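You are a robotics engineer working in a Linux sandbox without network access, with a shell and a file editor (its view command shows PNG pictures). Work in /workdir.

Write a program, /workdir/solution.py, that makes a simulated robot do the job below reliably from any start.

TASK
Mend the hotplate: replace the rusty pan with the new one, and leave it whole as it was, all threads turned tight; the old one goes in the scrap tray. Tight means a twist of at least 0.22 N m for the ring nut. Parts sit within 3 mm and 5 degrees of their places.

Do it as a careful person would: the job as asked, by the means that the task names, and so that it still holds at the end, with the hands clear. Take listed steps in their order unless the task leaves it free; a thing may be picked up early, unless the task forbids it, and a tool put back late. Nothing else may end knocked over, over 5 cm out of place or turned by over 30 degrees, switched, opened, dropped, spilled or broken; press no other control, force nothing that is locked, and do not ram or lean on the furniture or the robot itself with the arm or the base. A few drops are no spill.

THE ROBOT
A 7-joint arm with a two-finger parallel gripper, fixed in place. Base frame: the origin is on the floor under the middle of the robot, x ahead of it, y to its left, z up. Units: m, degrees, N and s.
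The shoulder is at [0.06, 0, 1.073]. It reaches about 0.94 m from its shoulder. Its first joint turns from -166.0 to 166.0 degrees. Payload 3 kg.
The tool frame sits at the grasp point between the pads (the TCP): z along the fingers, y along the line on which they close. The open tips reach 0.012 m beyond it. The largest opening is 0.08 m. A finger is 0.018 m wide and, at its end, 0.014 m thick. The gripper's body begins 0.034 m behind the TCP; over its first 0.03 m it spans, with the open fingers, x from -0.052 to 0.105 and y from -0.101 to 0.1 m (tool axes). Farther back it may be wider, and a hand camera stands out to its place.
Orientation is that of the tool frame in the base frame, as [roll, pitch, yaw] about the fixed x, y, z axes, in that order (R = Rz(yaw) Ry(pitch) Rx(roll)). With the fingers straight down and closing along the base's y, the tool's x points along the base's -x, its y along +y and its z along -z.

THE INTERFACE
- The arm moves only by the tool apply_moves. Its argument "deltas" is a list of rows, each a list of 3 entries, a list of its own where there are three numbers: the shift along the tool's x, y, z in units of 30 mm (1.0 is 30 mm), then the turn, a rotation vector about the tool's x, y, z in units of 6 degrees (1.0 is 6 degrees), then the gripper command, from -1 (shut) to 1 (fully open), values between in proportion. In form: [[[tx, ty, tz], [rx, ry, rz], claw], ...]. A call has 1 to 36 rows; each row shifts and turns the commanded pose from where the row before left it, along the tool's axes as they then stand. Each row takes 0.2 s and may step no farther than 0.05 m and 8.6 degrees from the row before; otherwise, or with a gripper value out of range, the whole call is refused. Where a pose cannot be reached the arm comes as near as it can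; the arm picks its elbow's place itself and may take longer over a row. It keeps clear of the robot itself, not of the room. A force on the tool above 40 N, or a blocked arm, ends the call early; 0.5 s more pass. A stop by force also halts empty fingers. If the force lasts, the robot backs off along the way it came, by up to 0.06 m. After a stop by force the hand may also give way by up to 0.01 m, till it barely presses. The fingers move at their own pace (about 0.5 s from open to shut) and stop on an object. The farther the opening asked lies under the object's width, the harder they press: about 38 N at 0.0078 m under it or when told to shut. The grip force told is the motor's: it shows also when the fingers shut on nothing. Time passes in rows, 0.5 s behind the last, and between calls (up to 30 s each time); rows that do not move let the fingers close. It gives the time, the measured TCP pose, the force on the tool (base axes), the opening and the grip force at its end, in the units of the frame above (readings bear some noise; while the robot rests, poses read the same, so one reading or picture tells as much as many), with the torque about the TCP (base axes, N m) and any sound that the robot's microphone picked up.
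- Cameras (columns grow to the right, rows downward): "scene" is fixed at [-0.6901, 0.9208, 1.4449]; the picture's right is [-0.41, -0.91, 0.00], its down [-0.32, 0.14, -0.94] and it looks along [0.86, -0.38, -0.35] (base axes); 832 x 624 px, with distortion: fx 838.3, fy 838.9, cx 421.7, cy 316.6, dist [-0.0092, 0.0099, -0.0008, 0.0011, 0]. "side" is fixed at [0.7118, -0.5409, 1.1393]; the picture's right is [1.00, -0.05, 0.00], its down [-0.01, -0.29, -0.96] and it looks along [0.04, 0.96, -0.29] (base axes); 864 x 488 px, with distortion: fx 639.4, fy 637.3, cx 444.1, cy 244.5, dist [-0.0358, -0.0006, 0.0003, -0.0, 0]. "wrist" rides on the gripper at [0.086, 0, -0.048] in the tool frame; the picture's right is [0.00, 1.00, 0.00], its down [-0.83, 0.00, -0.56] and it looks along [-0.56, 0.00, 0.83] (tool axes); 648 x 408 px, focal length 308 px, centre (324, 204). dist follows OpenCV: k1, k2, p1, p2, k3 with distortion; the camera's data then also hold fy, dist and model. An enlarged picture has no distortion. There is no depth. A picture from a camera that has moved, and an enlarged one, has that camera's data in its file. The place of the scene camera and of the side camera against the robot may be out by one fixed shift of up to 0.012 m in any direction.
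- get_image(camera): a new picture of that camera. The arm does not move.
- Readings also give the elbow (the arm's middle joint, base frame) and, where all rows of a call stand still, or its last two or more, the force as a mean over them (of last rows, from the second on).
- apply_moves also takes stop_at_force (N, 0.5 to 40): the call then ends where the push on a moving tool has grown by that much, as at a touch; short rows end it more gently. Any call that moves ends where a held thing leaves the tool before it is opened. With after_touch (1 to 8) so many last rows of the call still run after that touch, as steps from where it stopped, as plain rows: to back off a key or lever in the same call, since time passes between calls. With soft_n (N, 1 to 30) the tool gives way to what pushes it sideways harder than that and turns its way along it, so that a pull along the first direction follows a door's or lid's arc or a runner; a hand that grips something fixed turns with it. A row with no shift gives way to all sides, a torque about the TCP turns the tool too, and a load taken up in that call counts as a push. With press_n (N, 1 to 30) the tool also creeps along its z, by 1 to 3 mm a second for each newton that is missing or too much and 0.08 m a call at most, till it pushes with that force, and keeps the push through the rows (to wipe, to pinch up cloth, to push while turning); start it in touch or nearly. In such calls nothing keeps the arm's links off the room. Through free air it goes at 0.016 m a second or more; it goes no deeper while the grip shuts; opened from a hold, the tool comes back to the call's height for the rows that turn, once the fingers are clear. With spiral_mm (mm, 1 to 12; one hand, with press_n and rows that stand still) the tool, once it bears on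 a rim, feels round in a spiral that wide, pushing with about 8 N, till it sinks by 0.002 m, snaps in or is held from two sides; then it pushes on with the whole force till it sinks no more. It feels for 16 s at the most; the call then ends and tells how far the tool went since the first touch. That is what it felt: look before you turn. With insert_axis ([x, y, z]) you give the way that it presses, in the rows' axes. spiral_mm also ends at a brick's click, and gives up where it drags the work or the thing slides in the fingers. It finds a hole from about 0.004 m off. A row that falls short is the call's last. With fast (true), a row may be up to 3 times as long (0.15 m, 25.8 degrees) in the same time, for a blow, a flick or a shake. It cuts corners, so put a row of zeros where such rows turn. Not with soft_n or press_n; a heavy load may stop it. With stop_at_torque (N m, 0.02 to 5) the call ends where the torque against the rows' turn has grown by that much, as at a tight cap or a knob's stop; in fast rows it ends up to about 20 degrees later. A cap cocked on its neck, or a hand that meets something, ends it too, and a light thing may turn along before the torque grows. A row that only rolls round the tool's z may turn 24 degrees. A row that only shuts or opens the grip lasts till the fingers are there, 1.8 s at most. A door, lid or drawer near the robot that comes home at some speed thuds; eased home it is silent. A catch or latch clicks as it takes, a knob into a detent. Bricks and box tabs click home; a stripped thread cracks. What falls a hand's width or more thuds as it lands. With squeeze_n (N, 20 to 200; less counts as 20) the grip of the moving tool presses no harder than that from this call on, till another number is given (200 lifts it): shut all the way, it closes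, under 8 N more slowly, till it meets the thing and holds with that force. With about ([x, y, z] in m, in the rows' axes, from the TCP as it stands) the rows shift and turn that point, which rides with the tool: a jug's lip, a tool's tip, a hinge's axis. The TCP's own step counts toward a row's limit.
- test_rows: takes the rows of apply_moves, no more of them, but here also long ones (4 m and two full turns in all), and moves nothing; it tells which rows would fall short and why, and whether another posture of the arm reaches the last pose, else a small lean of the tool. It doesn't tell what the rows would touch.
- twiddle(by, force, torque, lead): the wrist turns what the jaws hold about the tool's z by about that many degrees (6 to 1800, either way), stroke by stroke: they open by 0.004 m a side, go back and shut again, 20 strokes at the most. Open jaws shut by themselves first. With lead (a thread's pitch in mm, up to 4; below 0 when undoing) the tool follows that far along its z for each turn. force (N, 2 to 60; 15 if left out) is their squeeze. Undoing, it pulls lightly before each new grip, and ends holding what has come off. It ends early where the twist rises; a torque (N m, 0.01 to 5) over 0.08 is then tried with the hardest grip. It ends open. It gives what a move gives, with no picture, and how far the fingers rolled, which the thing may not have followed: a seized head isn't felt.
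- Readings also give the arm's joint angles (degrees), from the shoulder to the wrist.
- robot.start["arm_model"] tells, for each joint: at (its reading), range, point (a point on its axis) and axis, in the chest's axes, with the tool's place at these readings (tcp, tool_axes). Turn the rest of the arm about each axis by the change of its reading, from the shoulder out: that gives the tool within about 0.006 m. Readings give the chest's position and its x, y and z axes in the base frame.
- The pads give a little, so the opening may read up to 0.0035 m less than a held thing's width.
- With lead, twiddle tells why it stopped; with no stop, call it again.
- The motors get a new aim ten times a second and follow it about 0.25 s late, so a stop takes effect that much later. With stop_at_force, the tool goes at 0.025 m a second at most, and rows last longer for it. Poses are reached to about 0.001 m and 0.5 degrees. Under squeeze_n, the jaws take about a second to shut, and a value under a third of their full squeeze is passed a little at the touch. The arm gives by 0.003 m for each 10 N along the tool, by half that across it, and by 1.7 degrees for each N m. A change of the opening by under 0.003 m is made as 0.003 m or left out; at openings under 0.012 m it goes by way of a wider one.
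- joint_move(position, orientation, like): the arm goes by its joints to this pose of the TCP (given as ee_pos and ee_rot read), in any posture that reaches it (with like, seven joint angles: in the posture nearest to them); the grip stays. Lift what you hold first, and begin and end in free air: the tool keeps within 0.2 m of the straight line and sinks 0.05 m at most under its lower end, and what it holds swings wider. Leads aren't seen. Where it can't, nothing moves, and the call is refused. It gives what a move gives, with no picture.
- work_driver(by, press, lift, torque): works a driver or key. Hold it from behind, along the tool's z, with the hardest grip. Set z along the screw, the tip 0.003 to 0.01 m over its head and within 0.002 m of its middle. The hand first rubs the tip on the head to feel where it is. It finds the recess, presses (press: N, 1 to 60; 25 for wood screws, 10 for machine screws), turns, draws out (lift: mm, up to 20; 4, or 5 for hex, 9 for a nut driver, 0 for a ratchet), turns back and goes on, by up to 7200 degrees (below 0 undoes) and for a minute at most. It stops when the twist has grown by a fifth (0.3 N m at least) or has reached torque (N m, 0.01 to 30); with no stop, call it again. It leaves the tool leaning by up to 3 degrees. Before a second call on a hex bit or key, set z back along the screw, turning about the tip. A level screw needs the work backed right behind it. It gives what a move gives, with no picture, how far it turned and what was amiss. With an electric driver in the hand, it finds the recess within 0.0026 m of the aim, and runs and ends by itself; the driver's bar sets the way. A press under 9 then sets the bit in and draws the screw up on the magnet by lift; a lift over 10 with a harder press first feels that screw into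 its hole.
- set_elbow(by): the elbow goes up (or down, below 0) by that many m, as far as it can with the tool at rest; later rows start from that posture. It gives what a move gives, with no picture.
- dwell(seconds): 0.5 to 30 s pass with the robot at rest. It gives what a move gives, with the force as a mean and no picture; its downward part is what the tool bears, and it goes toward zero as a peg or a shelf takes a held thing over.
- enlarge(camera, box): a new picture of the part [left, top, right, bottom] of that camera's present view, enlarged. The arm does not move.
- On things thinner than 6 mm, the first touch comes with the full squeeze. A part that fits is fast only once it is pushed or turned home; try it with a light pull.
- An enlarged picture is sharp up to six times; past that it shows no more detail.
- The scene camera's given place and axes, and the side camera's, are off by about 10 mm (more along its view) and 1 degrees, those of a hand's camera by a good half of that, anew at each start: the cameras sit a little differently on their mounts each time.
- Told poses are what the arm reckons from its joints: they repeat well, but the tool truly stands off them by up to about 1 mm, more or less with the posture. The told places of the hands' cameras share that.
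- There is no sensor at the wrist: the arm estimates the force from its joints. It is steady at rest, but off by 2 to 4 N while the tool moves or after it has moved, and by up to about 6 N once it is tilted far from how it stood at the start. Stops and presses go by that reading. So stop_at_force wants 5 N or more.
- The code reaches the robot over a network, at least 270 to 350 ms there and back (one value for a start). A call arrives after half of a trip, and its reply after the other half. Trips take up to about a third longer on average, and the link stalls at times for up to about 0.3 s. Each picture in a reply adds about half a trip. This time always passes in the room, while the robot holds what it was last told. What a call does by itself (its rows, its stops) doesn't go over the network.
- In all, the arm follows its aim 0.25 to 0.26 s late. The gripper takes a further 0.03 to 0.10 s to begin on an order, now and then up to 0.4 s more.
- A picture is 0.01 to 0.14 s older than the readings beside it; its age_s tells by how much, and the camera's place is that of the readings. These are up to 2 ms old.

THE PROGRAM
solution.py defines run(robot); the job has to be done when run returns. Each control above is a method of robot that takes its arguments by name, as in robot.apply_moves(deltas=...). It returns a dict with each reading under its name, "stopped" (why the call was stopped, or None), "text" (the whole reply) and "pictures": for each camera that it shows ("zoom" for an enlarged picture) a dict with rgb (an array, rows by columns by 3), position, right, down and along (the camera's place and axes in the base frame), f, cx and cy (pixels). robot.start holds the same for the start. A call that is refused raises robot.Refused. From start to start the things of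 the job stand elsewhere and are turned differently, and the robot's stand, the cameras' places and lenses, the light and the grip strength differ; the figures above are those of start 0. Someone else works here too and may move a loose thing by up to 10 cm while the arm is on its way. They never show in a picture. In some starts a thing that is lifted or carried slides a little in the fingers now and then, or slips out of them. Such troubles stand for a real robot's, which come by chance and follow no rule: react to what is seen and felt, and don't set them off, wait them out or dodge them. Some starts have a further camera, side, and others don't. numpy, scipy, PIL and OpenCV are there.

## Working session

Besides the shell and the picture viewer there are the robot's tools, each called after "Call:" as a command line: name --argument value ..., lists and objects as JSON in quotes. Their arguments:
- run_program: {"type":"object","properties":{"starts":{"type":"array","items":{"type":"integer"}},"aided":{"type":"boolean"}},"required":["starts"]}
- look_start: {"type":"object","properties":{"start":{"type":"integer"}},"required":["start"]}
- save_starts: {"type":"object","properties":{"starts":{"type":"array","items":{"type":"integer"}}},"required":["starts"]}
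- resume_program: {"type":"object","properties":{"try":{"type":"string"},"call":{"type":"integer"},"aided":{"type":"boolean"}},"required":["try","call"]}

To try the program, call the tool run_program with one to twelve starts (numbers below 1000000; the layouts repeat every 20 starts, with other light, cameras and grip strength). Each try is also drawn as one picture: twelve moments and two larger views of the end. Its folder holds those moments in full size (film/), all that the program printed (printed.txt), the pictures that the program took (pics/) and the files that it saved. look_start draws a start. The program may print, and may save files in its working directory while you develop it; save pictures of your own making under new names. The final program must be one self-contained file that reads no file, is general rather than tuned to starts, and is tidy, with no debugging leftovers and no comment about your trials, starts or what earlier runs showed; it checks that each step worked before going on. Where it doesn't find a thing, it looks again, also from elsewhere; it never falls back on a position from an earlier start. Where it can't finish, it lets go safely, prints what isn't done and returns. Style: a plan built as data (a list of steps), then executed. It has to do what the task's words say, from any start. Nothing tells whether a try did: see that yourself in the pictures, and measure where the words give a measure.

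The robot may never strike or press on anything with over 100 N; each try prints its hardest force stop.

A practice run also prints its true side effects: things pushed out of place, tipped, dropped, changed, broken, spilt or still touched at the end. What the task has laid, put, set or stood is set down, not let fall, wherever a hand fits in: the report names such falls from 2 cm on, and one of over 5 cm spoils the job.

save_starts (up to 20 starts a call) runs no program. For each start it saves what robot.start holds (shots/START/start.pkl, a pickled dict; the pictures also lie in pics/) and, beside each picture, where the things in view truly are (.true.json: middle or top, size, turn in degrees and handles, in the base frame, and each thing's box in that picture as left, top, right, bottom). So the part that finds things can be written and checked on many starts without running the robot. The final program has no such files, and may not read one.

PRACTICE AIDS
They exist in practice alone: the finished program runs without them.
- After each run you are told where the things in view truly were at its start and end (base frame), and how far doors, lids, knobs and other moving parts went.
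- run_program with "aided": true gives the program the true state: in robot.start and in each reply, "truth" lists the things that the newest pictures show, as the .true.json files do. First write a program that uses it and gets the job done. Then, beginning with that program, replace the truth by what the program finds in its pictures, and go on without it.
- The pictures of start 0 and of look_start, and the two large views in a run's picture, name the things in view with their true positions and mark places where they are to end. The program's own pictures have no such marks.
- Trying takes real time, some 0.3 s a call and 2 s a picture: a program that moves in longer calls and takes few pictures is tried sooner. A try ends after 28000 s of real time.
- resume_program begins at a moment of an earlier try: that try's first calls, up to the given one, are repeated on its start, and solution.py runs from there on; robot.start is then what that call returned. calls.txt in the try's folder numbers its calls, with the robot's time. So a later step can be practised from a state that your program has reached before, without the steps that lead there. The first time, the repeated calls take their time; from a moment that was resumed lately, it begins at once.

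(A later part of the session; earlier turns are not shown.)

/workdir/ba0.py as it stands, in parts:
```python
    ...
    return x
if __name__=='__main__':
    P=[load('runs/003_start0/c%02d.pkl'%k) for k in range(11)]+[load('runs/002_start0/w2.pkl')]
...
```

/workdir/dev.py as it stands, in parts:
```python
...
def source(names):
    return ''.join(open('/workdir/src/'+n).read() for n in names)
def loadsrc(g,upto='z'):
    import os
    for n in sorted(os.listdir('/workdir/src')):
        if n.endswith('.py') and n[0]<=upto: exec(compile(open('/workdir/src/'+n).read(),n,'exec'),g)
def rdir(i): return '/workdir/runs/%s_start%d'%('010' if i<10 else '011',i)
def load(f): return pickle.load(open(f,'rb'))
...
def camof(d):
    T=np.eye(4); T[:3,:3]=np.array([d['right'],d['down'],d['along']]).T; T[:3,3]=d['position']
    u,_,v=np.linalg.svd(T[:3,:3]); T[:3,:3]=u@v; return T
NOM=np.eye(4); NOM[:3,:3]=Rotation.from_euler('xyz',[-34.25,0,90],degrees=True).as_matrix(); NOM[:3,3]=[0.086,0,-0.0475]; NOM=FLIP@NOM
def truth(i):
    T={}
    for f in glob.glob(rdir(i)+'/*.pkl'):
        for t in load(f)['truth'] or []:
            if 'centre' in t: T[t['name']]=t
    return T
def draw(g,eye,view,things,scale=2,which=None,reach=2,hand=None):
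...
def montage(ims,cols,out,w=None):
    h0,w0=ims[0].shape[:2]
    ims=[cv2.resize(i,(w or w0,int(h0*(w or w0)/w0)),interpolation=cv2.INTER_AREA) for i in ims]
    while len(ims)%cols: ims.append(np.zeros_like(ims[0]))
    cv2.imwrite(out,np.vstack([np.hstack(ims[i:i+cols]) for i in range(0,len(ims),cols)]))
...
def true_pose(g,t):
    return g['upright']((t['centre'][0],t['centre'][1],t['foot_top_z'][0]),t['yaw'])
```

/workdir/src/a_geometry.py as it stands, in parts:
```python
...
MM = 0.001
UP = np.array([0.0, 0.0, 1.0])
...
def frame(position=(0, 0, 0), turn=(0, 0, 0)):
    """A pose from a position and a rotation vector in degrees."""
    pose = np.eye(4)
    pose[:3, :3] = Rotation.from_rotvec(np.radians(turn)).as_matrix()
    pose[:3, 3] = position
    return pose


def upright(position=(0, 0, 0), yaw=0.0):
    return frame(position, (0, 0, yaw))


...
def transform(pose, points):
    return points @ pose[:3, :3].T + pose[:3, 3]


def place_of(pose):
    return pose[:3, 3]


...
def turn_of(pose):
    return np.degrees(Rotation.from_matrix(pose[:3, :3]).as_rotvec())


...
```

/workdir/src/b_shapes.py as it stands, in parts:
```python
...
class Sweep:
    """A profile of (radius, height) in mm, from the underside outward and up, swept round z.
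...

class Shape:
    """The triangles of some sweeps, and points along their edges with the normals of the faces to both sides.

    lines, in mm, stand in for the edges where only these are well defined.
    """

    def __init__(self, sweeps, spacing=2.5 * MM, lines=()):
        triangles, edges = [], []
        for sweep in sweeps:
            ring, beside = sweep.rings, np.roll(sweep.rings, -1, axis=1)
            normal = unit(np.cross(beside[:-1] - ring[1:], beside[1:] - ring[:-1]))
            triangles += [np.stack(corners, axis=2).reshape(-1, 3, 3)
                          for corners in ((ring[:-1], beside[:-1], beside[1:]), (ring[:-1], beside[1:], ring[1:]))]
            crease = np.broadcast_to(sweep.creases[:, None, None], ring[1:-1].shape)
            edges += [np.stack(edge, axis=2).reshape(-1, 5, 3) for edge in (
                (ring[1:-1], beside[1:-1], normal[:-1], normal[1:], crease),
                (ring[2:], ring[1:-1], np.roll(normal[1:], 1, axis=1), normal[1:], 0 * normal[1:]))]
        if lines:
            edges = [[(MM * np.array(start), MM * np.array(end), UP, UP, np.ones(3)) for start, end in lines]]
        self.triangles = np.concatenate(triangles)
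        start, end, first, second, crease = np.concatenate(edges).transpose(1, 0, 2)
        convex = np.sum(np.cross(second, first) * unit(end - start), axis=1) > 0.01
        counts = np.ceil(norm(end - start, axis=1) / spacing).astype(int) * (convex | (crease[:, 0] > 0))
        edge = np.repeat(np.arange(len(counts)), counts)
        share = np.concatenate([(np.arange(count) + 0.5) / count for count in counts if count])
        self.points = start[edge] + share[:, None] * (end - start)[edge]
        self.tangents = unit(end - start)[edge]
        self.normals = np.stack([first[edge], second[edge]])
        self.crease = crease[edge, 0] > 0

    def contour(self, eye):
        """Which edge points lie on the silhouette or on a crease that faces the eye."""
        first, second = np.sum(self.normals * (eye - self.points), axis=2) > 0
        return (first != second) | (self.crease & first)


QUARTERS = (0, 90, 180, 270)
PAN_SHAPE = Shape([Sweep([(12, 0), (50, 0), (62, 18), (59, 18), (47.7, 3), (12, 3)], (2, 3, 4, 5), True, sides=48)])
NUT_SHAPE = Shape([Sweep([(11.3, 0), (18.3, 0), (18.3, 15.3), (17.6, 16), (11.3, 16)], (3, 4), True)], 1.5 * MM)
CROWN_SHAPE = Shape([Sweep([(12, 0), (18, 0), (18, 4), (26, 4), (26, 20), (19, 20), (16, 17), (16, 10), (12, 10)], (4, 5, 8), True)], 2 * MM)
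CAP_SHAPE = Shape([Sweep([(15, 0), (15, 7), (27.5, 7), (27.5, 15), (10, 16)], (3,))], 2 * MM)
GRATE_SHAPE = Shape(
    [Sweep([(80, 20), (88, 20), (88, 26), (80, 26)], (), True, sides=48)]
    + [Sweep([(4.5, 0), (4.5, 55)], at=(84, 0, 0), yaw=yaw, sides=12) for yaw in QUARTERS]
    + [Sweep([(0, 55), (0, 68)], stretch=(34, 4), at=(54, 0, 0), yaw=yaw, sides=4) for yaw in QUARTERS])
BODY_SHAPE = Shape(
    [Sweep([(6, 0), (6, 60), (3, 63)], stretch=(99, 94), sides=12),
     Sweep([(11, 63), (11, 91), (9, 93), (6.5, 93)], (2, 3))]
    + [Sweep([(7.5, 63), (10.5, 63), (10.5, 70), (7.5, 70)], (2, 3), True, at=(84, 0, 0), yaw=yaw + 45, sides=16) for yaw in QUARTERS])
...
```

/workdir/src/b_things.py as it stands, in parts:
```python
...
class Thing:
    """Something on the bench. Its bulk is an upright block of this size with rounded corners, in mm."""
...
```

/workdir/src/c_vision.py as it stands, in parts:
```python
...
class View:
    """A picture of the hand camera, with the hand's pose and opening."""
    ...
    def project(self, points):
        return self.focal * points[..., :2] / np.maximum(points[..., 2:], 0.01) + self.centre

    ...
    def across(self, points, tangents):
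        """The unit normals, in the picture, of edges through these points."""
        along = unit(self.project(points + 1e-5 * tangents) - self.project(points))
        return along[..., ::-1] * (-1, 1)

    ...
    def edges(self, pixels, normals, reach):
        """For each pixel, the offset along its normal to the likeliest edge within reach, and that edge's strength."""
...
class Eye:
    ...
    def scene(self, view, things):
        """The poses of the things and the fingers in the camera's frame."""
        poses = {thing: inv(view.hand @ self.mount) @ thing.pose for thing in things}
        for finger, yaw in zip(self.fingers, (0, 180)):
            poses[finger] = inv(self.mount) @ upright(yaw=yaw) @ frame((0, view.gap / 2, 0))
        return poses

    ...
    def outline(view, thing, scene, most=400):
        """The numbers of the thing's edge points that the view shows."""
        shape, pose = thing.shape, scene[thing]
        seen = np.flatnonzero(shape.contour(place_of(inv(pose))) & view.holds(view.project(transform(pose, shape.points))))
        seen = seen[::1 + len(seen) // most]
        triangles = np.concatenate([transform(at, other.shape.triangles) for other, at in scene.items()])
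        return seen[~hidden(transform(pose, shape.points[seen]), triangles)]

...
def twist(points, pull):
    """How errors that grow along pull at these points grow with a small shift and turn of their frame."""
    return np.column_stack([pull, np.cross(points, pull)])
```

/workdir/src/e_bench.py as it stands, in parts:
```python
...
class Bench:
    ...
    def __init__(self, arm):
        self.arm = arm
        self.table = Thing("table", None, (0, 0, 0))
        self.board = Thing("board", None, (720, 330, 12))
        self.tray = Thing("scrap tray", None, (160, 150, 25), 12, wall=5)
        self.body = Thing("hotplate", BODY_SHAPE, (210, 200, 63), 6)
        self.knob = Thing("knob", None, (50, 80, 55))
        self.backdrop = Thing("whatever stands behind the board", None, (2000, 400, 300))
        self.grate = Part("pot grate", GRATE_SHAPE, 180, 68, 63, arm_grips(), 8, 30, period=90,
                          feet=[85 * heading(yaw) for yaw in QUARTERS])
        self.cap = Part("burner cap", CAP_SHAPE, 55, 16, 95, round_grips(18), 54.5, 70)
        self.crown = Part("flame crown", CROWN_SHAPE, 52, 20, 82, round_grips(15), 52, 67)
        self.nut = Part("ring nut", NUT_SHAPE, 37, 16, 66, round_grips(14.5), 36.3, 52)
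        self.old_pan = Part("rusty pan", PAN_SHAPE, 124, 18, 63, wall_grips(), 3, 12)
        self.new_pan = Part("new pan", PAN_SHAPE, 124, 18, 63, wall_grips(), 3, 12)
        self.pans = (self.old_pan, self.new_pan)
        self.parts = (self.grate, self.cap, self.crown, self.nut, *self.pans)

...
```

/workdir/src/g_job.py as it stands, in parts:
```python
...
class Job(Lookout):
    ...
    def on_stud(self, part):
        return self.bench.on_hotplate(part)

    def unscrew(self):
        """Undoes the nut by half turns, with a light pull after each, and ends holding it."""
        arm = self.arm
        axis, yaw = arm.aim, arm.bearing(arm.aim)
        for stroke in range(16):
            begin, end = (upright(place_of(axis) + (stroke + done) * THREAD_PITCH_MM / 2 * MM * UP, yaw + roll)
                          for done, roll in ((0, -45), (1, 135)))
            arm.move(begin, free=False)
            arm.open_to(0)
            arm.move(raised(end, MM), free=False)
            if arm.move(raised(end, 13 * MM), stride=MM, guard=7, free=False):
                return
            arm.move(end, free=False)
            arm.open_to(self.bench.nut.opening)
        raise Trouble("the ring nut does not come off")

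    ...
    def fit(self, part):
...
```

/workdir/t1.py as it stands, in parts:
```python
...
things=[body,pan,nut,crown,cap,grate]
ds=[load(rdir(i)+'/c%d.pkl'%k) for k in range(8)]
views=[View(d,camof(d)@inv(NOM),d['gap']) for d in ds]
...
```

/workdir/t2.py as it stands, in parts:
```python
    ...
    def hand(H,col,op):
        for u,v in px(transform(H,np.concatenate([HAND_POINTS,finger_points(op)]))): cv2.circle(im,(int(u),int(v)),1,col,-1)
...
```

View /tmp/a.png

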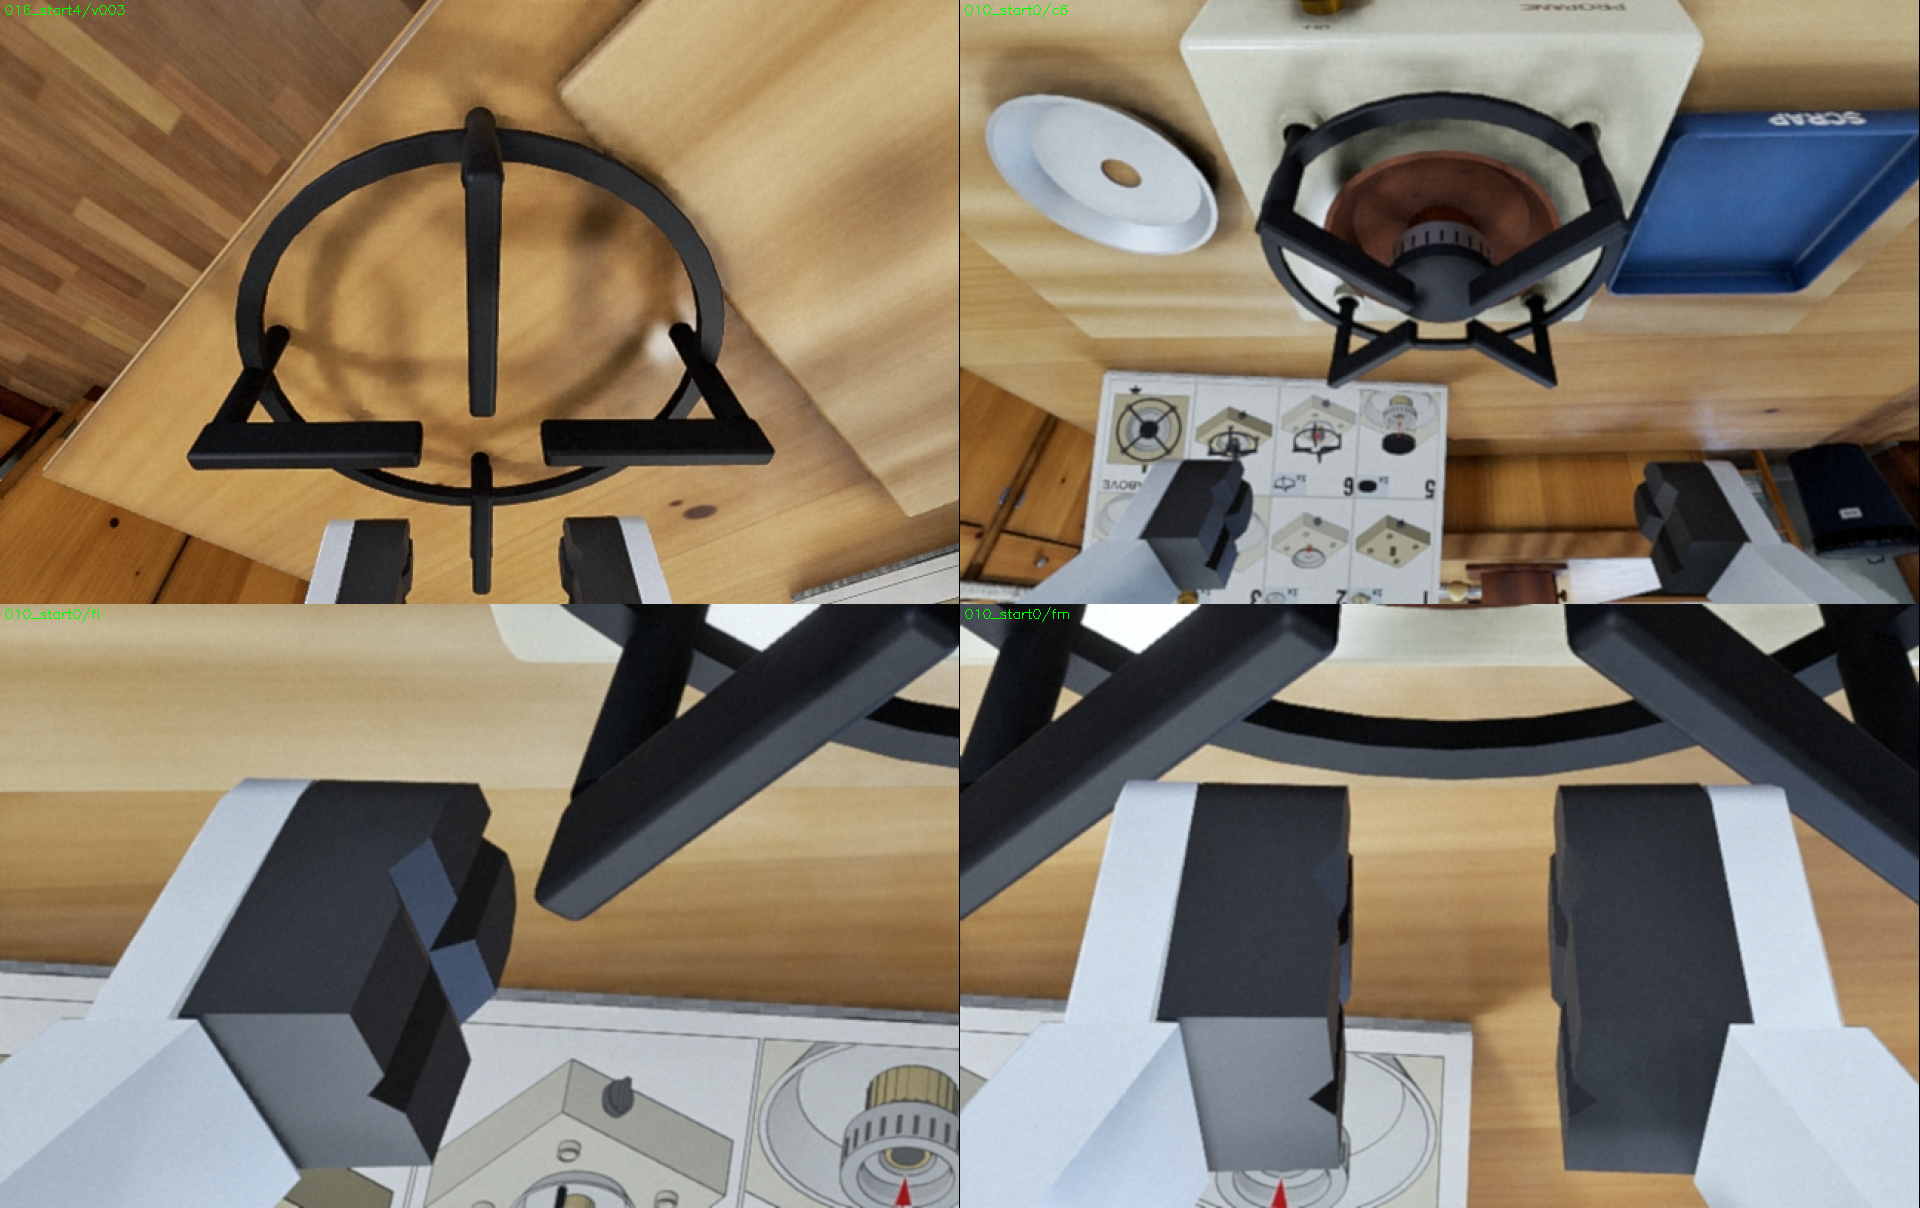

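```bash
cd /workdir && cat > ba.py <<'E'
from dev import *
import json,os,inspect
loadsrc(globals(),'c')
np.set_printoptions(precision=2,suppress=True,linewidth=200)
P0=dict(
 pan=dict(rb=50,ro=62,h=18,ri=59,hi=18,rf=47.7,hf=3,hole=12),
 nut=dict(r=18.3,h1=15.3,rt=17.3,h=16,bore=11.3,h0=0.01),
 crown=dict(nr=18,nh=4,r=26,h=20,ri=19,ri2=16,hi2=17,hf=10,hole=12),
 cap=dict(sh=7,r=27.5,hr=15),
 grate=dict(ri=82,ro=89,z0=20,z1=26,lr=4.5,lR=85,lz=2,x0=20,x1=90,w=4,az0=57,az1=68),
 body=dict(hx=105,hy=100,ox=0.,oy=0.,cr=6,bev=3,z0=2,sr=11,sh=91,st=9,top=93,disc=6.5,R=84.5,ri=7.5,ro=10.5,h=70),
 tray=dict(hx=80,hy=75,cr=12,wall=4,h=25,fl=4,tap=0.,tapi=0.),
 finger=dict(x=9,ys=9,yo=14,zt=-11,zp=8,xt=9))
def sweeps(name,p):
    globals().update({'_'+k:v for k,v in p.items()})
    if name=='pan': return [Sweep([(_hole,0),(_rb,0),(_ro,_h),(_ri,_hi),(_rf,_hf),(_hole,_hf)],(2,3,4,5),True,sides=48)],2.5,()
    if name=='nut': return [Sweep([(_bore,_h0),(_r,_h0),(_r,_h1),(_rt,_h),(_bore,_h)],(3,4),True)],1.5,()
    if name=='crown': return [Sweep([(_hole,0),(_nr,0),(_nr,_nh),(_r,_nh),(_r,_h),(_ri,_h),(_ri2,_hi2),(_ri2,_hf),(_hole,_hf)],(4,5,8),True)],2,()
    if name=='cap': return [Sweep([(15,0),(15,_sh),(_r,_sh),(_r,_hr),(10,16)],(3,))],2,()
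    if name=='grate': return ([Sweep([(_ri,_z0),(_ro,_z0),(_ro,_z1),(_ri,_z1)],(),True,sides=48)]
        +[Sweep([(_lr/2,_lz-2),(_lr,_lz+2),(_lr,_az0+1)],at=(_lR,0,0),yaw=y,sides=12) for y in QUARTERS]
        +[Sweep([(0,_az0),(0,_az1)],stretch=((_x1-_x0)/2,_w),at=((_x0+_x1)/2,0,0),yaw=y,sides=4) for y in QUARTERS]),2.5,()
    if name=='body': return ([Sweep([(_cr,_z0),(_cr,63-_bev),(_cr-_bev,63)],stretch=(_hx-_cr,_hy-_cr),at=(_ox,_oy,0),sides=12),
        Sweep([(_sr,63),(_sr,_sh),(_st,_top),(_disc,_top)],(2,3))]
        +[Sweep([(_ri,63),(_ro,63),(_ro,_h),(_ri,_h)],(2,3),True,at=(_R,0,0),yaw=y+45,sides=16) for y in QUARTERS]),2.5,()
    if name=='tray': return [Sweep([(_cr-_tap,0),(_cr,_h),(_cr-_wall,_h),(_cr-_wall-_tapi,_fl)],(),stretch=(_hx-_cr,_hy-_cr),sides=16)],2.5,()
    if name=='finger': return [Sweep([(0,-11),(0,8)],stretch=(9,7),at=(0,7,0),sides=4),Sweep([(0,8),(8,34)],stretch=(10,6),at=(0,14,0),sides=4)],0.5,[
        l for s in (-1,1) for l in (((s*(_x+.5),_ys,-8),(s*(_x+.5),_ys,5)),((s*(_x+.5),_yo,-8),(s*(_x+.5),_yo,5)),((s*9.5,2,_zt),(s*9.5,13,_zt)))]
src=source(['b_shapes.py']); a=src.index('class Shape'); b=src.index('    def contour')
exec(src[a:src.index('QUARTERS')].replace('class Shape','class Shape2').replace('lines=()):','lines=(),like=None):').replace('        self.points =','        self.like=edge,share=like or (edge,share)\n        self.points ='))
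def build(name,p):
    s,sp,l=sweeps(name,p); sh=Shape2(s,sp*MM,l); d=[]
    for k in p:
        q=dict(p); q[k]+=0.01; s,sp,l=sweeps(name,q); d.append((Shape2(s,sp*MM,l,sh.like).points-sh.points)/0.01)
    sh.d=np.array(d); sh.kind=name; return sh
KIND={'hotplate':'body','pot grate':'grate','burner cap':'cap','flame crown':'crown','ring nut':'nut','rusty pan':'pan','new pan':'pan','scrap tray':'tray'}
def groups(i):
    out=[]
    for k in range(8):
        d=load(rdir(i)+'/c%d.pkl'%k); d['hand']=camof(d)@inv(NOM); d['held']=None; out.append([d])
    ds=[load(rdir(i)+'/%s.pkl'%k) for k in ('fl','fr','fm')]
    for d in ds: d['hand']=out[-1][0]['hand']; d['held']=None; d['only']=True; d['gap']=d.get('gap') or out[-1][0]['gap']; out.append([d])
    for r in glob.glob('runs/0[12][61]_start%d'%i):
        if '011' in r: continue
        for f in sorted(glob.glob(r+'/v*.pkl'))[1:]:
            d=load(f); d['rgb']=cv2.imread(f[:-3]+'png')[:,:,::-1]; d['file']=f
            if d['label'].startswith('zoom'): out[-1].append(d)
            else: out.append([d])
    return out
def things_of(ds,SH,T0):
    d=ds[0]; T={t['name']:t for e in ds for t in e['truth'] or [] if 'centre' in t}; out={}
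    if 'file' not in d: T={**T0,**T}
    for n,t in T.items():
        if n not in KIND: continue
        th=Thing(n,SH[KIND[n]],(1,1,1)); c=np.array([*t['centre'][:2],t['foot_top_z'][0]]); yaw=t['yaw']+(45 if n=='pot grate' else 0)
        if n=='hotplate': c+=transform(upright(yaw=yaw),np.array([0,0.0012,0]))
        th.pose=upright(c,yaw); sp=(.4,.4,.15,0.01,0.01,.4)
        if n==d['held']:
            th.pose=d['hand']@d['hold']; h={'grate':68,'pan':18,'crown':20}.get(KIND[n],16)
            th.pose=frame(np.array(t['centre'])-transform(th.pose,h/2*MM*UP))@th.pose; sp=(.7,.7,.7,2,2,1)
        elif t['tilt']>0: sp=None
        elif n=='ring nut': sp=(.4,.4,.4,.01,.01,.01)
        out[th]=sp
    return out
def local(eye,views,things,sp,names,reaches,fingers):
    """aligns, and gives the marginalised normal equations over [shape dims, mount]"""
    free=[t for t in things if sp[t]]; n=len(free); G=len(names)+6
    scales=np.array([sp[t] for t in free]+[(.5,.5,.5,.08,.08,.08)])*np.repeat([MM,np.radians(1)],3)
    poses=[t.pose for t in free]; hand=views[0].hand; u=np.zeros(scales.size); stats=[]
    for reach in reaches:
        M=[]
        for v in views:
            sc=eye.scene(v,things)
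            for slot,t in enumerate(free+(list(eye.fingers) if fingers else [])):
                seen=eye.outline(v,t,sc,300)
                if len(seen)<8: continue
                pts=transform(sc[t],t.shape.points[seen]); px=v.project(pts); nr=v.across(pts,t.shape.tangents[seen]@sc[t][:3,:3].T)
                k=v.focal/np.median(pts[:,2])*MM; r=max(reach*k,1.5); o,s=v.edges(px,nr,r)
                M.append((v,slot,t,seen,px+o[:,None]*nr,nr,s,r,3*np.hypot(.5,.15*k)))
        for it in range(2):
            A=np.zeros((G+u.size,)*2); b=np.zeros(G+u.size); A[G:,G:]=np.eye(u.size); b[G:]=u; stats=[]
            for v,slot,t,seen,px,nr,s,r,sig in M:
                pose=eye.scene(v,[t] if slot<n else [])[t]; loc=t.shape.points[seen]; pts=transform(pose,loc)
                e=np.sum((v.project(pts)-px)*nr,1)
                pull=np.column_stack([nr,-np.sum(nr*pts[:,:2],1)/pts[:,2]])*v.focal/pts[:,2:]
                J=np.zeros((len(seen),G+u.size)); L=np.zeros((len(seen),n+1,6))
                if slot<n:
                    L[:,slot]=twist(loc,pull@pose[:3,:3]); L[:,n]=-twist(transform(eye.mount,pts),pull@eye.mount[:3,:3].T)
                J[:,G:]=(L*scales).reshape(len(seen),-1)
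                J[:,G-6:G]=-twist(pts,pull)*np.repeat([MM,np.radians(1)],3)
                i0=[k for k,(a,_) in enumerate(names) if a==t.shape.kind]
                J[:,i0]=np.einsum('knj,nj->nk',t.shape.d[:,seen],pull@pose[:3,:3])
                w=np.minimum(s/CLEAR_EDGE,1)**2/(1+(e/(.4*r))**2)**2/sig**2
                A+=J.T@(J*w[:,None]); b+=J.T@(e*w); stats.append((t.shape.kind,len(e),np.sum((abs(e)<.6*r)&(s>FAINT_EDGE))))
            u-=np.linalg.solve(A[G:,G:],b[G:])
            st=[frame(x[:3],np.degrees(x[3:])) for x in u.reshape(-1,6)*scales]
            for t,p,x in zip(free,poses,st): t.pose=p@x
            for v in views: v.hand=hand@st[n]
    K=A[:G,G:]@inv(A[G:,G:])
    return A[:G,:G]-K@A[G:,:G],b[:G]-K@b[G:],stats
def onestart(a):
    i,P,mount,reaches,nofing=a
    SH={k:build(k,p) for k,p in P.items()}; names=[(a,k) for a in P for k in P[a]]
    eye=Eye(mount); T0=truth(i)
    for f in eye.fingers: f.shape=SH['finger']
    A=0;b=0;S=[]
    for ds in groups(i):
        sp=things_of(ds,SH,T0); views=[View(d,ds[0]['hand'],ds[0]['gap']) for d in ds]
        if ds[0].get('only') and nofing: continue
        a1,b1,s=local(eye,views,list(sp),sp,names,reaches,ds[0].get('only',False)); A=A+a1; b=b+b1; S+=s
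    return A,b,S
def first(i):
    T=truth(i); c=np.array(T['ring nut']['centre'])*[1,1,0]; yaw=T['hotplate']['yaw']
    def mk(n,s,z,y): t=Thing(n,s,(1,1,1)); t.pose=upright(c+z*UP,y); return t
    body=mk('body',BODY_SHAPE,.747,yaw); pan=mk('pan',PAN_SHAPE,.81,yaw); nut=mk('nut',NUT_SHAPE,.813,yaw); crown=mk('crown',CROWN_SHAPE,.829,yaw); cap=mk('cap',CAP_SHAPE,.842,yaw); grate=mk('grate',GRATE_SHAPE,.81,yaw+45)
    ds=[load(rdir(i)+'/c%d.pkl'%k) for k in range(8)]
    eye=Eye(NOM.copy()); S=(1,1,.5,0,0,1)
    eye.fit([View(d,camof(d)@inv(NOM),d['gap']) for d in ds],[body,pan,nut,crown,cap,grate],{grate:S,pan:S,cap:S,body:S},(24,20,16,12,8,5,3,2,1.5),(6,6,6,1,1,1))
    return eye.mount
if __name__=='__main__':
    from multiprocessing import Pool
    starts=[0,1,2,3,4,5,6,7,8,9,10,12]
    st=load('ba.pkl') if os.path.exists('ba.pkl') else dict(P=P0,M={i:first(i) for i in range(20)})
    P,M=st['P'],st['M']
    P={a:{k:P.get(a,{}).get(k,v) for k,v in P0[a].items()} for a in P0}
    names=[(a,k) for a in P for k in P[a]]; n=len(names)
    for reach in map(float,sys.argv[1:]):
        t=time.time()
        with Pool(2) as pool: R=pool.map(onestart,[(i,P,M[i],(reach*1.5,reach),reach>2) for i in starts],1)
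        N=n+6*len(starts); A=np.zeros((N,N)); b=np.zeros(N)
        for j,(a1,b1,_) in enumerate(R):
            ix=np.r_[:n,n+6*j:n+6*j+6]; A[np.ix_(ix,ix)]+=a1; b[ix]+=b1
        A[:n,:n]+=np.eye(n); A[n:,n:]+=np.eye(N-n)*.1
        x=-np.linalg.solve(A,b); sd=np.sqrt(np.diag(inv(A)))
        for (a,k),v in zip(names,x): P[a][k]+=v
        for j,i in enumerate(starts): y=x[n+6*j:][:6]; M[i]=M[i]@frame(y[:3]*MM,y[3:])
        pickle.dump(dict(P=P,M=M),open('ba.pkl','wb'))
        print('reach',reach,round(time.time()-t),'step',abs(x[:n]).max().round(2),abs(x[n:]).max().round(2))
    S=[s for r in R for s in r[2]]
    for a in P: print(a,round(sum(s[2] for s in S if s[0]==a)/max(1,sum(s[1] for s in S if s[0]==a)),2),' '.join('%s %.2f%s'%(k,P[a][k],'?' if sd[names.index((a,k))]>.3 else '') for k in P[a]))
    for i in starts: d=inv(NOM)@M[i]; print(i,(place_of(M[i])-place_of(NOM))/MM,turn_of(d))
E
export OMP_NUM_THREADS=1 OPENBLAS_NUM_THREADS=1; timeout 570 python ba.py 2.5 2.5 1.5 1.5
```

```text
reach 2.5 21 step 1.46 1.94
reach 2.5 22 step 1.07 2.39
reach 1.5 23 step 0.64 1.38
reach 1.5 24 step 0.55 0.64
pan 0.9 rb 50.02 ro 62.96 h 17.70 ri 59.27 hi 17.80 rf 48.41 hf 2.76 hole 11.75
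nut 0.93 r 18.98 h1 15.05 rt 18.48 h 16.18 bore 11.40 h0 0.65
crown 0.92 nr 18.42? nh 4.40 r 27.07 h 19.40 ri 19.92 ri2 18.65 hi2 18.00 hf 11.38 hole 11.65
cap 0.92 sh 6.54 r 27.96 hr 14.25
grate 0.91 ri 83.74 ro 91.41 z0 22.21 z1 27.44 lr 4.90 lR 87.84 lz 1.37 x0 20.73 x1 92.84 w 3.72 az0 54.20 az1 66.97
body 0.77 hx 104.87 hy 99.86 ox 0.01 oy -0.15 cr 5.97 bev 3.90 z0 3.56 sr 10.99 sh 89.81 st 9.62 top 92.94 disc 6.82 R 85.20 ri 7.63 ro 10.18 h 70.34
tray 0.79 hx 79.83 hy 74.62 cr 10.49 wall 3.10 h 23.93 fl 4.00? tap 0.30 tapi 0.00?
finger 0.83 x 8.42 ys 9.37 yo 14.32 zt -10.00 zp 8.00? xt 9.00?
0 [ 4.5  -0.76 -2.28] [ 0.18 -0.12 -0.12]
1 [-3.75  0.    7.99] [ 0.    0.96 -0.31]
2 [ 3.42 -4.49 -3.99] [-0.32  0.64  0.32]
3 [ 3.27  2.24 -3.27] [-0.06 -1.09 -0.58]
4 [ -3.63  -1.72 -10.85] [-0.37  0.47  0.42]
5 [-2.54 -2.15 -8.28] [ 0.03 -0.15 -0.08]
6 [ 1.23 -8.64 -0.38] [ 0.15  0.46 -0.45]
7 [-0.16 -4.49 -1.25] [ 0.02  0.38 -0.2 ]
8 [ 8.04  1.3  -8.15] [0.05 0.17 0.11]
9 [-2.99 -2.06  8.9 ] [-0.34  0.21  0.11]
10 [-0.35 -1.93 -1.36] [ 0.29 -0.14 -0.34]
12 [ 0.89 -6.17  1.94] [-0.21 -0.14 -0.72]
```

```bash
cd /workdir && cat > ba2.py <<'E'
from ba import *
import ba
st=load('ba.pkl'); P,M=st['P'],st['M']; names=[(a,k) for a in P for k in P[a]]; n=len(names)
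SH={k:build(k,p) for k,p in P.items()}
for i in map(int,sys.argv[1:]):
    eye=Eye(M[i]); T0=truth(i)
    for f in eye.fingers: f.shape=SH['finger']
    acc={}
    for ds in groups(i):
        d=ds[0]; kind='finger' if d.get('only') else 'calib' if 'file' not in d else 'held' if d['held'] else 'sight'
        sp=things_of(ds,SH,T0); views=[View(e,d['hand'],d['gap']) for e in ds]
        p0={t:t.pose for t in sp}
        A,b,s=local(eye,views,list(sp),sp,names,(2.2,1.5),d.get('only',False))
        a=acc.setdefault(kind,[0,0]); a[0]=a[0]+A[n:,n:]; a[1]=a[1]+b[n:]
        if kind=='held':
            t=[t for t in sp if t.name==d['held']][0]
            print('   ',d['label'],(place_of(inv(d['hand'])@t.pose)-place_of(inv(d['hand'])@p0[t]))/MM,place_of(inv(d['hand'])@views[0].hand)/MM,place_of(inv(d['hand'])@p0[t])/MM)
    for k,(A,b) in acc.items():
        A=A+np.eye(6)*.01; x=-np.linalg.solve(A,b); R=M[i][:3,:3]; print(i,k,R@x[:3],R@x[3:],np.sqrt(np.diag(R@inv(A)[:3,:3]@R.T)))
E
export OMP_NUM_THREADS=1 OPENBLAS_NUM_THREADS=1; python ba2.py 2 9
```

```text
    held pot grate [ 0.14 -0.02 -0.07] [-0.07  0.01  0.03] [ 35.46   0.01 -63.04]
    held burner cap [-0.2   0.07 -0.08] [-0.17 -0.03  0.01] [ -0.02   0.03 -18.  ]
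    held flame crown [-0.05 -0.47 -0.01] [0.02 0.24 0.01] [  0.32   0.75 -14.8 ]
    held ring nut [ 0.41 -0.09 -0.12] [-0.18 -0.04 -0.1 ] [ -0.25   0.08 -14.8 ]
    held rusty pan [ 0.08 -0.5  -0.16] [ 0.01  0.01 -0.14] [  0.67 -39.37 -52.48]
    held new pan [0.4  0.02 0.21] [-0.25  0.12  0.06] [ -0.27 -39.9  -52.8 ]
    held ring nut [ 0.58 -0.07 -0.2 ] [-0.06 -0.05 -0.  ] [ -1.02   0.05 -14.4 ]
    held ring nut [-0.04 -0.06 -0.39] [0.03 0.02 0.1 ] [ -0.38   0.12 -14.1 ]
    held flame crown [0.81 0.07 0.43] [-0.34  0.19 -0.13] [ -0.01   0.16 -15.  ]
    held burner cap [ 0.02  0.78 -0.34] [-0.33  0.28  0.07] [ -0.25  -0.32 -17.9 ]
    held pot grate [0.07 0.14 0.04] [-0.26  0.1  -0.01] [ 36.02  -0.04 -63.03]
2 calib [-0.41  0.81  0.24] [-0.04 -0.06 -0.04] [0.24 0.25 0.22]
2 finger [ 0.15 -0.34 -0.22] [0.12 0.09 0.12] [0.1  0.19 0.16]
2 sight [-0.2   0.09  0.03] [-0.01 -0.02 -0.01] [0.13 0.14 0.12]
2 held [-0.23  0.13 -0.03] [-0.01 -0.02  0.  ] [0.2  0.21 0.19]
    held pot grate [ 0.03 -0.18  0.33] [-0.01  0.09 -0.17] [ 36.     0.14 -62.5 ]
    held burner cap [ 0.04 -0.12  0.21] [-0.01  0.1  -0.22] [ -0.7    0.17 -17.6 ]
    held flame crown [0.03 0.16 0.28] [-0.01 -0.08 -0.14] [ -0.4   -0.31 -15.5 ]
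    held ring nut [-0.38  0.33 -0.42] [ 0.22  0.07 -0.15] [  2.89  -0.37 -14.8 ]
    held rusty pan [-0.22 -0.33  0.  ] [ 0.03 -0.28 -0.12] [  0.2  -40.3  -52.42]
    held new pan [-0.07 -0.1   0.54] [ 0.35 -0.2  -0.38] [  0.11 -40.35 -52.64]
    held ring nut [ 0.01 -0.41 -0.39] [0.07 0.05 0.05] [  0.05   0.43 -14.9 ]
    held flame crown [-0.06 -0.06  0.53] [ 0.28 -0.04 -0.11] [  0.45  -0.05 -14.9 ]
    held burner cap [ 0.01 -0.16  0.25] [ 0.17 -0.01  0.07] [  0.06   0.06 -18.  ]
    held pot grate [-0.8   0.44  0.06] [ 0.25  0.06 -0.07] [ 36.85  -0.63 -62.56]
9 calib [-0.76  0.06  0.26] [ 0.02 -0.05 -0.11] [0.24 0.25 0.22]
9 finger [-0.05  0.33 -0.09] [-0.08  0.04 -0.14] [0.12 0.23 0.22]
9 sight [ 0.12 -0.15 -0.14] [ 0.01 -0.02  0.05] [0.13 0.14 0.13]
9 held [ 0.16 -0.09 -0.22] [-0.   -0.03  0.03] [0.22 0.23 0.21]
```

```bash
cd /workdir && cat > ba3.py <<'E'
from ba import *
st=load('ba.pkl'); P,M=st['P'],st['M']; names=[(a,k) for a in P for k in P[a]]; n=len(names)
SH={k:build(k,p) for k,p in P.items()}
i=int(sys.argv[1]); eye=Eye(M[i]); T0=truth(i); ims=[]
for f in eye.fingers: f.shape=SH['finger']
for ds in groups(i):
    d=ds[0]
    if d.get('file','')[-7:-4] not in sys.argv[2:]: continue
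    sp=things_of(ds,SH,T0); views=[View(e,d['hand'],d['gap']) for e in ds]; p0={t:t.pose for t in sp}
    local(eye,views,list(sp),sp,names,(2.2,1.5),False)
    print(d['label'],d['f'],ds[-1]['f'],place_of(inv(d['hand'])@views[0].hand)/MM,{t.name:(place_of(t.pose)-place_of(p0[t]))/MM for t in sp})
    ims.append(draw(globals(),eye,views[-1],list(sp),reach=3))
montage(ims,2,'/tmp/a.png',960)
E
export OMP_NUM_THREADS=1 OPENBLAS_NUM_THREADS=1; python ba3.py 2 001 003 010 014
```

```text
sight pot grate 307.7 307.7 [-0.18  0.14  0.03] {'hotplate': array([0.15, 0.12, 0.02]), 'new pan': array([ 0.03,  0.09, -0.  ]), 'flame crown': array([ 0.07, -0.04,  0.01]), 'burner cap': array([ 0.21, -0.05,  0.04]), 'pot grate': array([-0.17, -0.06, -0.  ]), 'ring nut': array([-0.13, -0.04, -0.08]), 'rusty pan': array([ 0.02, -0.04, -0.04]), 'scrap tray': array([-0.05, -0.05, -0.01])}
sight pot grate 307.7 307.7 [-0.12  0.02  0.12] {'hotplate': array([0., 0., 0.]), 'new pan': array([0., 0., 0.]), 'flame crown': array([0., 0., 0.]), 'burner cap': array([0., 0., 0.]), 'pot grate': array([ 0.08, -0.01, -0.01]), 'ring nut': array([0., 0., 0.]), 'rusty pan': array([0., 0., 0.])}
sight flame crown 307.7 761.0 [-0.25  0.08  0.11] {'hotplate': array([ 0.06, -0.01, -0.01]), 'new pan': array([-0.27,  0.12, -0.05]), 'flame crown': array([ 0.05, -0.03,  0.09]), 'burner cap': array([-0.13, -0.25, -0.06]), 'pot grate': array([0., 0., 0.]), 'ring nut': array([0.58, 0.44, 0.35]), 'rusty pan': array([-0.14, -0.14, -0.02]), 'scrap tray': array([ 0.03, -0.08, -0.01])}
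sight flame crown 307.7 765.4 [-0.   -0.17  0.03] {'hotplate': array([0., 0., 0.]), 'new pan': array([0., 0., 0.]), 'flame crown': array([-0.09, -0.05, -0.  ]), 'burner cap': array([0., 0., 0.]), 'pot grate': array([0., 0., 0.]), 'ring nut': array([0., 0., 0.]), 'rusty pan': array([0., 0., 0.]), 'scrap tray': array([0., 0., 0.])}
```

View /tmp/a.png

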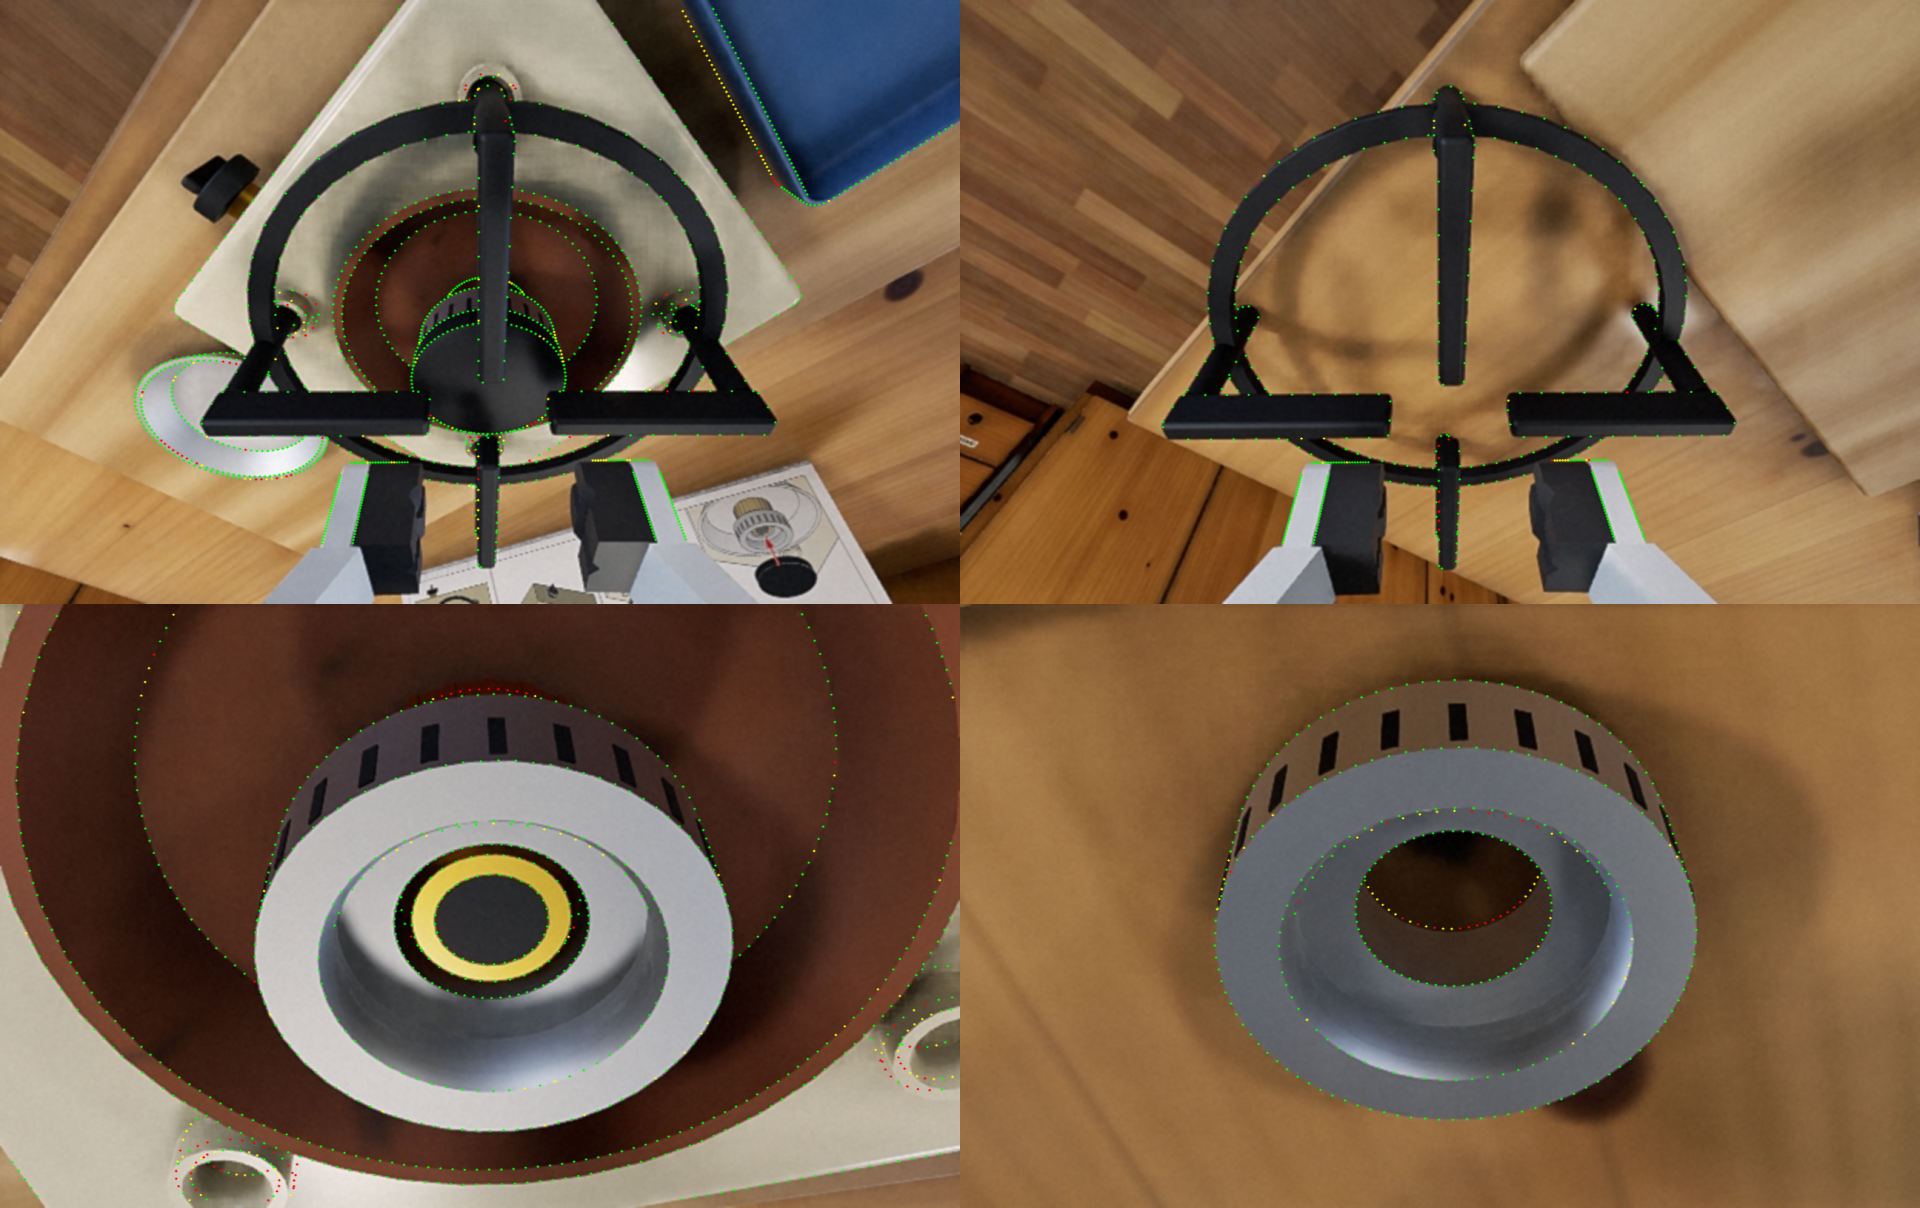

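```bash
cd /workdir && python - <<'E'
import re,pickle
s=open('ba.py').read()
s=s.replace("ri2=16,hi2=17,hf=10,hole=12)","ri2=18,hb=1,hf=10,hole=12)")
s=s.replace("[(_hole,0),(_nr,0),(_nr,_nh),(_r,_nh),(_r,_h),(_ri,_h),(_ri2,_hi2),(_ri2,_hf),(_hole,_hf)],(4,5,8)","[(_hole,_hb),(_nr,0),(_nr,_nh),(_r,_nh),(_r,_h),(_ri,_h),(_ri2,_hf),(_hole,_hf)],(4,5,7)")
s=s.replace("R=84.5,ri=7.5,ro=10.5,h=70","R=84.5,ri=7.5,ro=10.5,h=70,rb=11")
s=s.replace("(_ri,63),(_ro,63),(_ro,_h)","(_ri,63),(_rb,63),(_ro,_h)")
s=s.replace("tap=0.,tapi=0.","tap=0.,tapi=0.,z0=1.,zb=4.")
s=s.replace("[(_cr-_tap,0),(_cr,_h)","[(_cr-_tap,_z0),(_cr,_h)")
open('ba.py','w').write(s)
st=pickle.load(open('ba.pkl','rb')); st['P']['body'].update(R=87.8,ri=8,ro=11,h=70); st['P']['tray'].update(tap=1); pickle.dump(st,open('ba.pkl','wb'))
E
export OMP_NUM_THREADS=1 OPENBLAS_NUM_THREADS=1; timeout 570 python ba.py 2 2 1.5 1.5 1 1 1 1 0.8 0.8; python ba3.py 2 024 031 016 020 >/dev/null
```

```text
reach 2.0 25 step 0.78 0.53
reach 2.0 21 step 0.39 0.43
reach 1.5 19 step 0.26 0.26
reach 1.5 18 step 0.16 0.22
reach 1.0 19 step 0.12 0.07
reach 1.0 20 step 0.09 0.06
reach 1.0 19 step 0.07 0.07
reach 1.0 20 step 0.07 0.08
reach 0.8 22 step 0.05 0.06
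reach 0.8 22 step 0.1 0.06
pan 0.85 rb 49.83 ro 63.02 h 17.99 ri 59.32 hi 18.07 rf 48.44 hf 3.06 hole 11.79
nut 0.89 r 19.12 h1 14.07 rt 18.44 h 16.42 bore 11.44 h0 1.02
crown 0.88 nr 16.63? nh 5.06 r 27.03 h 20.04 ri 19.90 ri2 18.65? hb 1.21 hf 12.06 hole 11.62
cap 0.84 sh 6.79 r 27.98 hr 14.55
grate 0.75 ri 83.77 ro 91.49 z0 22.67 z1 27.88 lr 4.90 lR 87.95 lz 1.10 x0 20.77 x1 92.97 w 3.64 az0 54.24 az1 67.34
body 0.78 hx 104.93 hy 99.95 ox 0.05 oy -0.09 cr 6.48 bev 3.62 z0 4.13 sr 11.00 sh 89.81 st 9.63 top 93.20 disc 6.83 R 88.11 ri 7.75 ro 10.51 h 70.98 rb 10.43
tray 0.82 hx 79.91 hy 74.86 cr 10.03 wall 3.11 h 23.95 fl 4.00? tap 0.84 tapi 0.00? z0 2.96 zb 4.00?
finger 0.92 x 8.31 ys 9.41 yo 14.34 zt -9.00 zp 8.00? xt 9.00?
0 [ 4.25 -0.65 -2.28] [ 0.13 -0.15 -0.12]
1 [-4.15 -0.14  8.13] [-0.05  0.99 -0.31]
2 [ 3.41 -4.53 -3.45] [-0.34  0.63  0.33]
3 [ 4.99  1.66 -2.81] [ 0.27 -1.08 -0.66]
4 [ -3.51  -1.71 -10.26] [-0.37  0.47  0.42]
5 [-2.47 -2.14 -7.66] [ 0.01 -0.17 -0.09]
6 [ 1.19 -8.67 -0.07] [ 0.13  0.45 -0.44]
7 [-0.23 -4.51 -0.82] [-0.01  0.39 -0.18]
8 [ 8.04  1.3  -7.78] [0.04 0.17 0.12]
9 [-3.15 -2.01  8.99] [-0.39  0.18  0.13]
10 [-0.71 -2.11 -1.26] [ 0.23 -0.12 -0.33]
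12 [ 0.86 -6.19  2.29] [-0.24 -0.15 -0.71]
```

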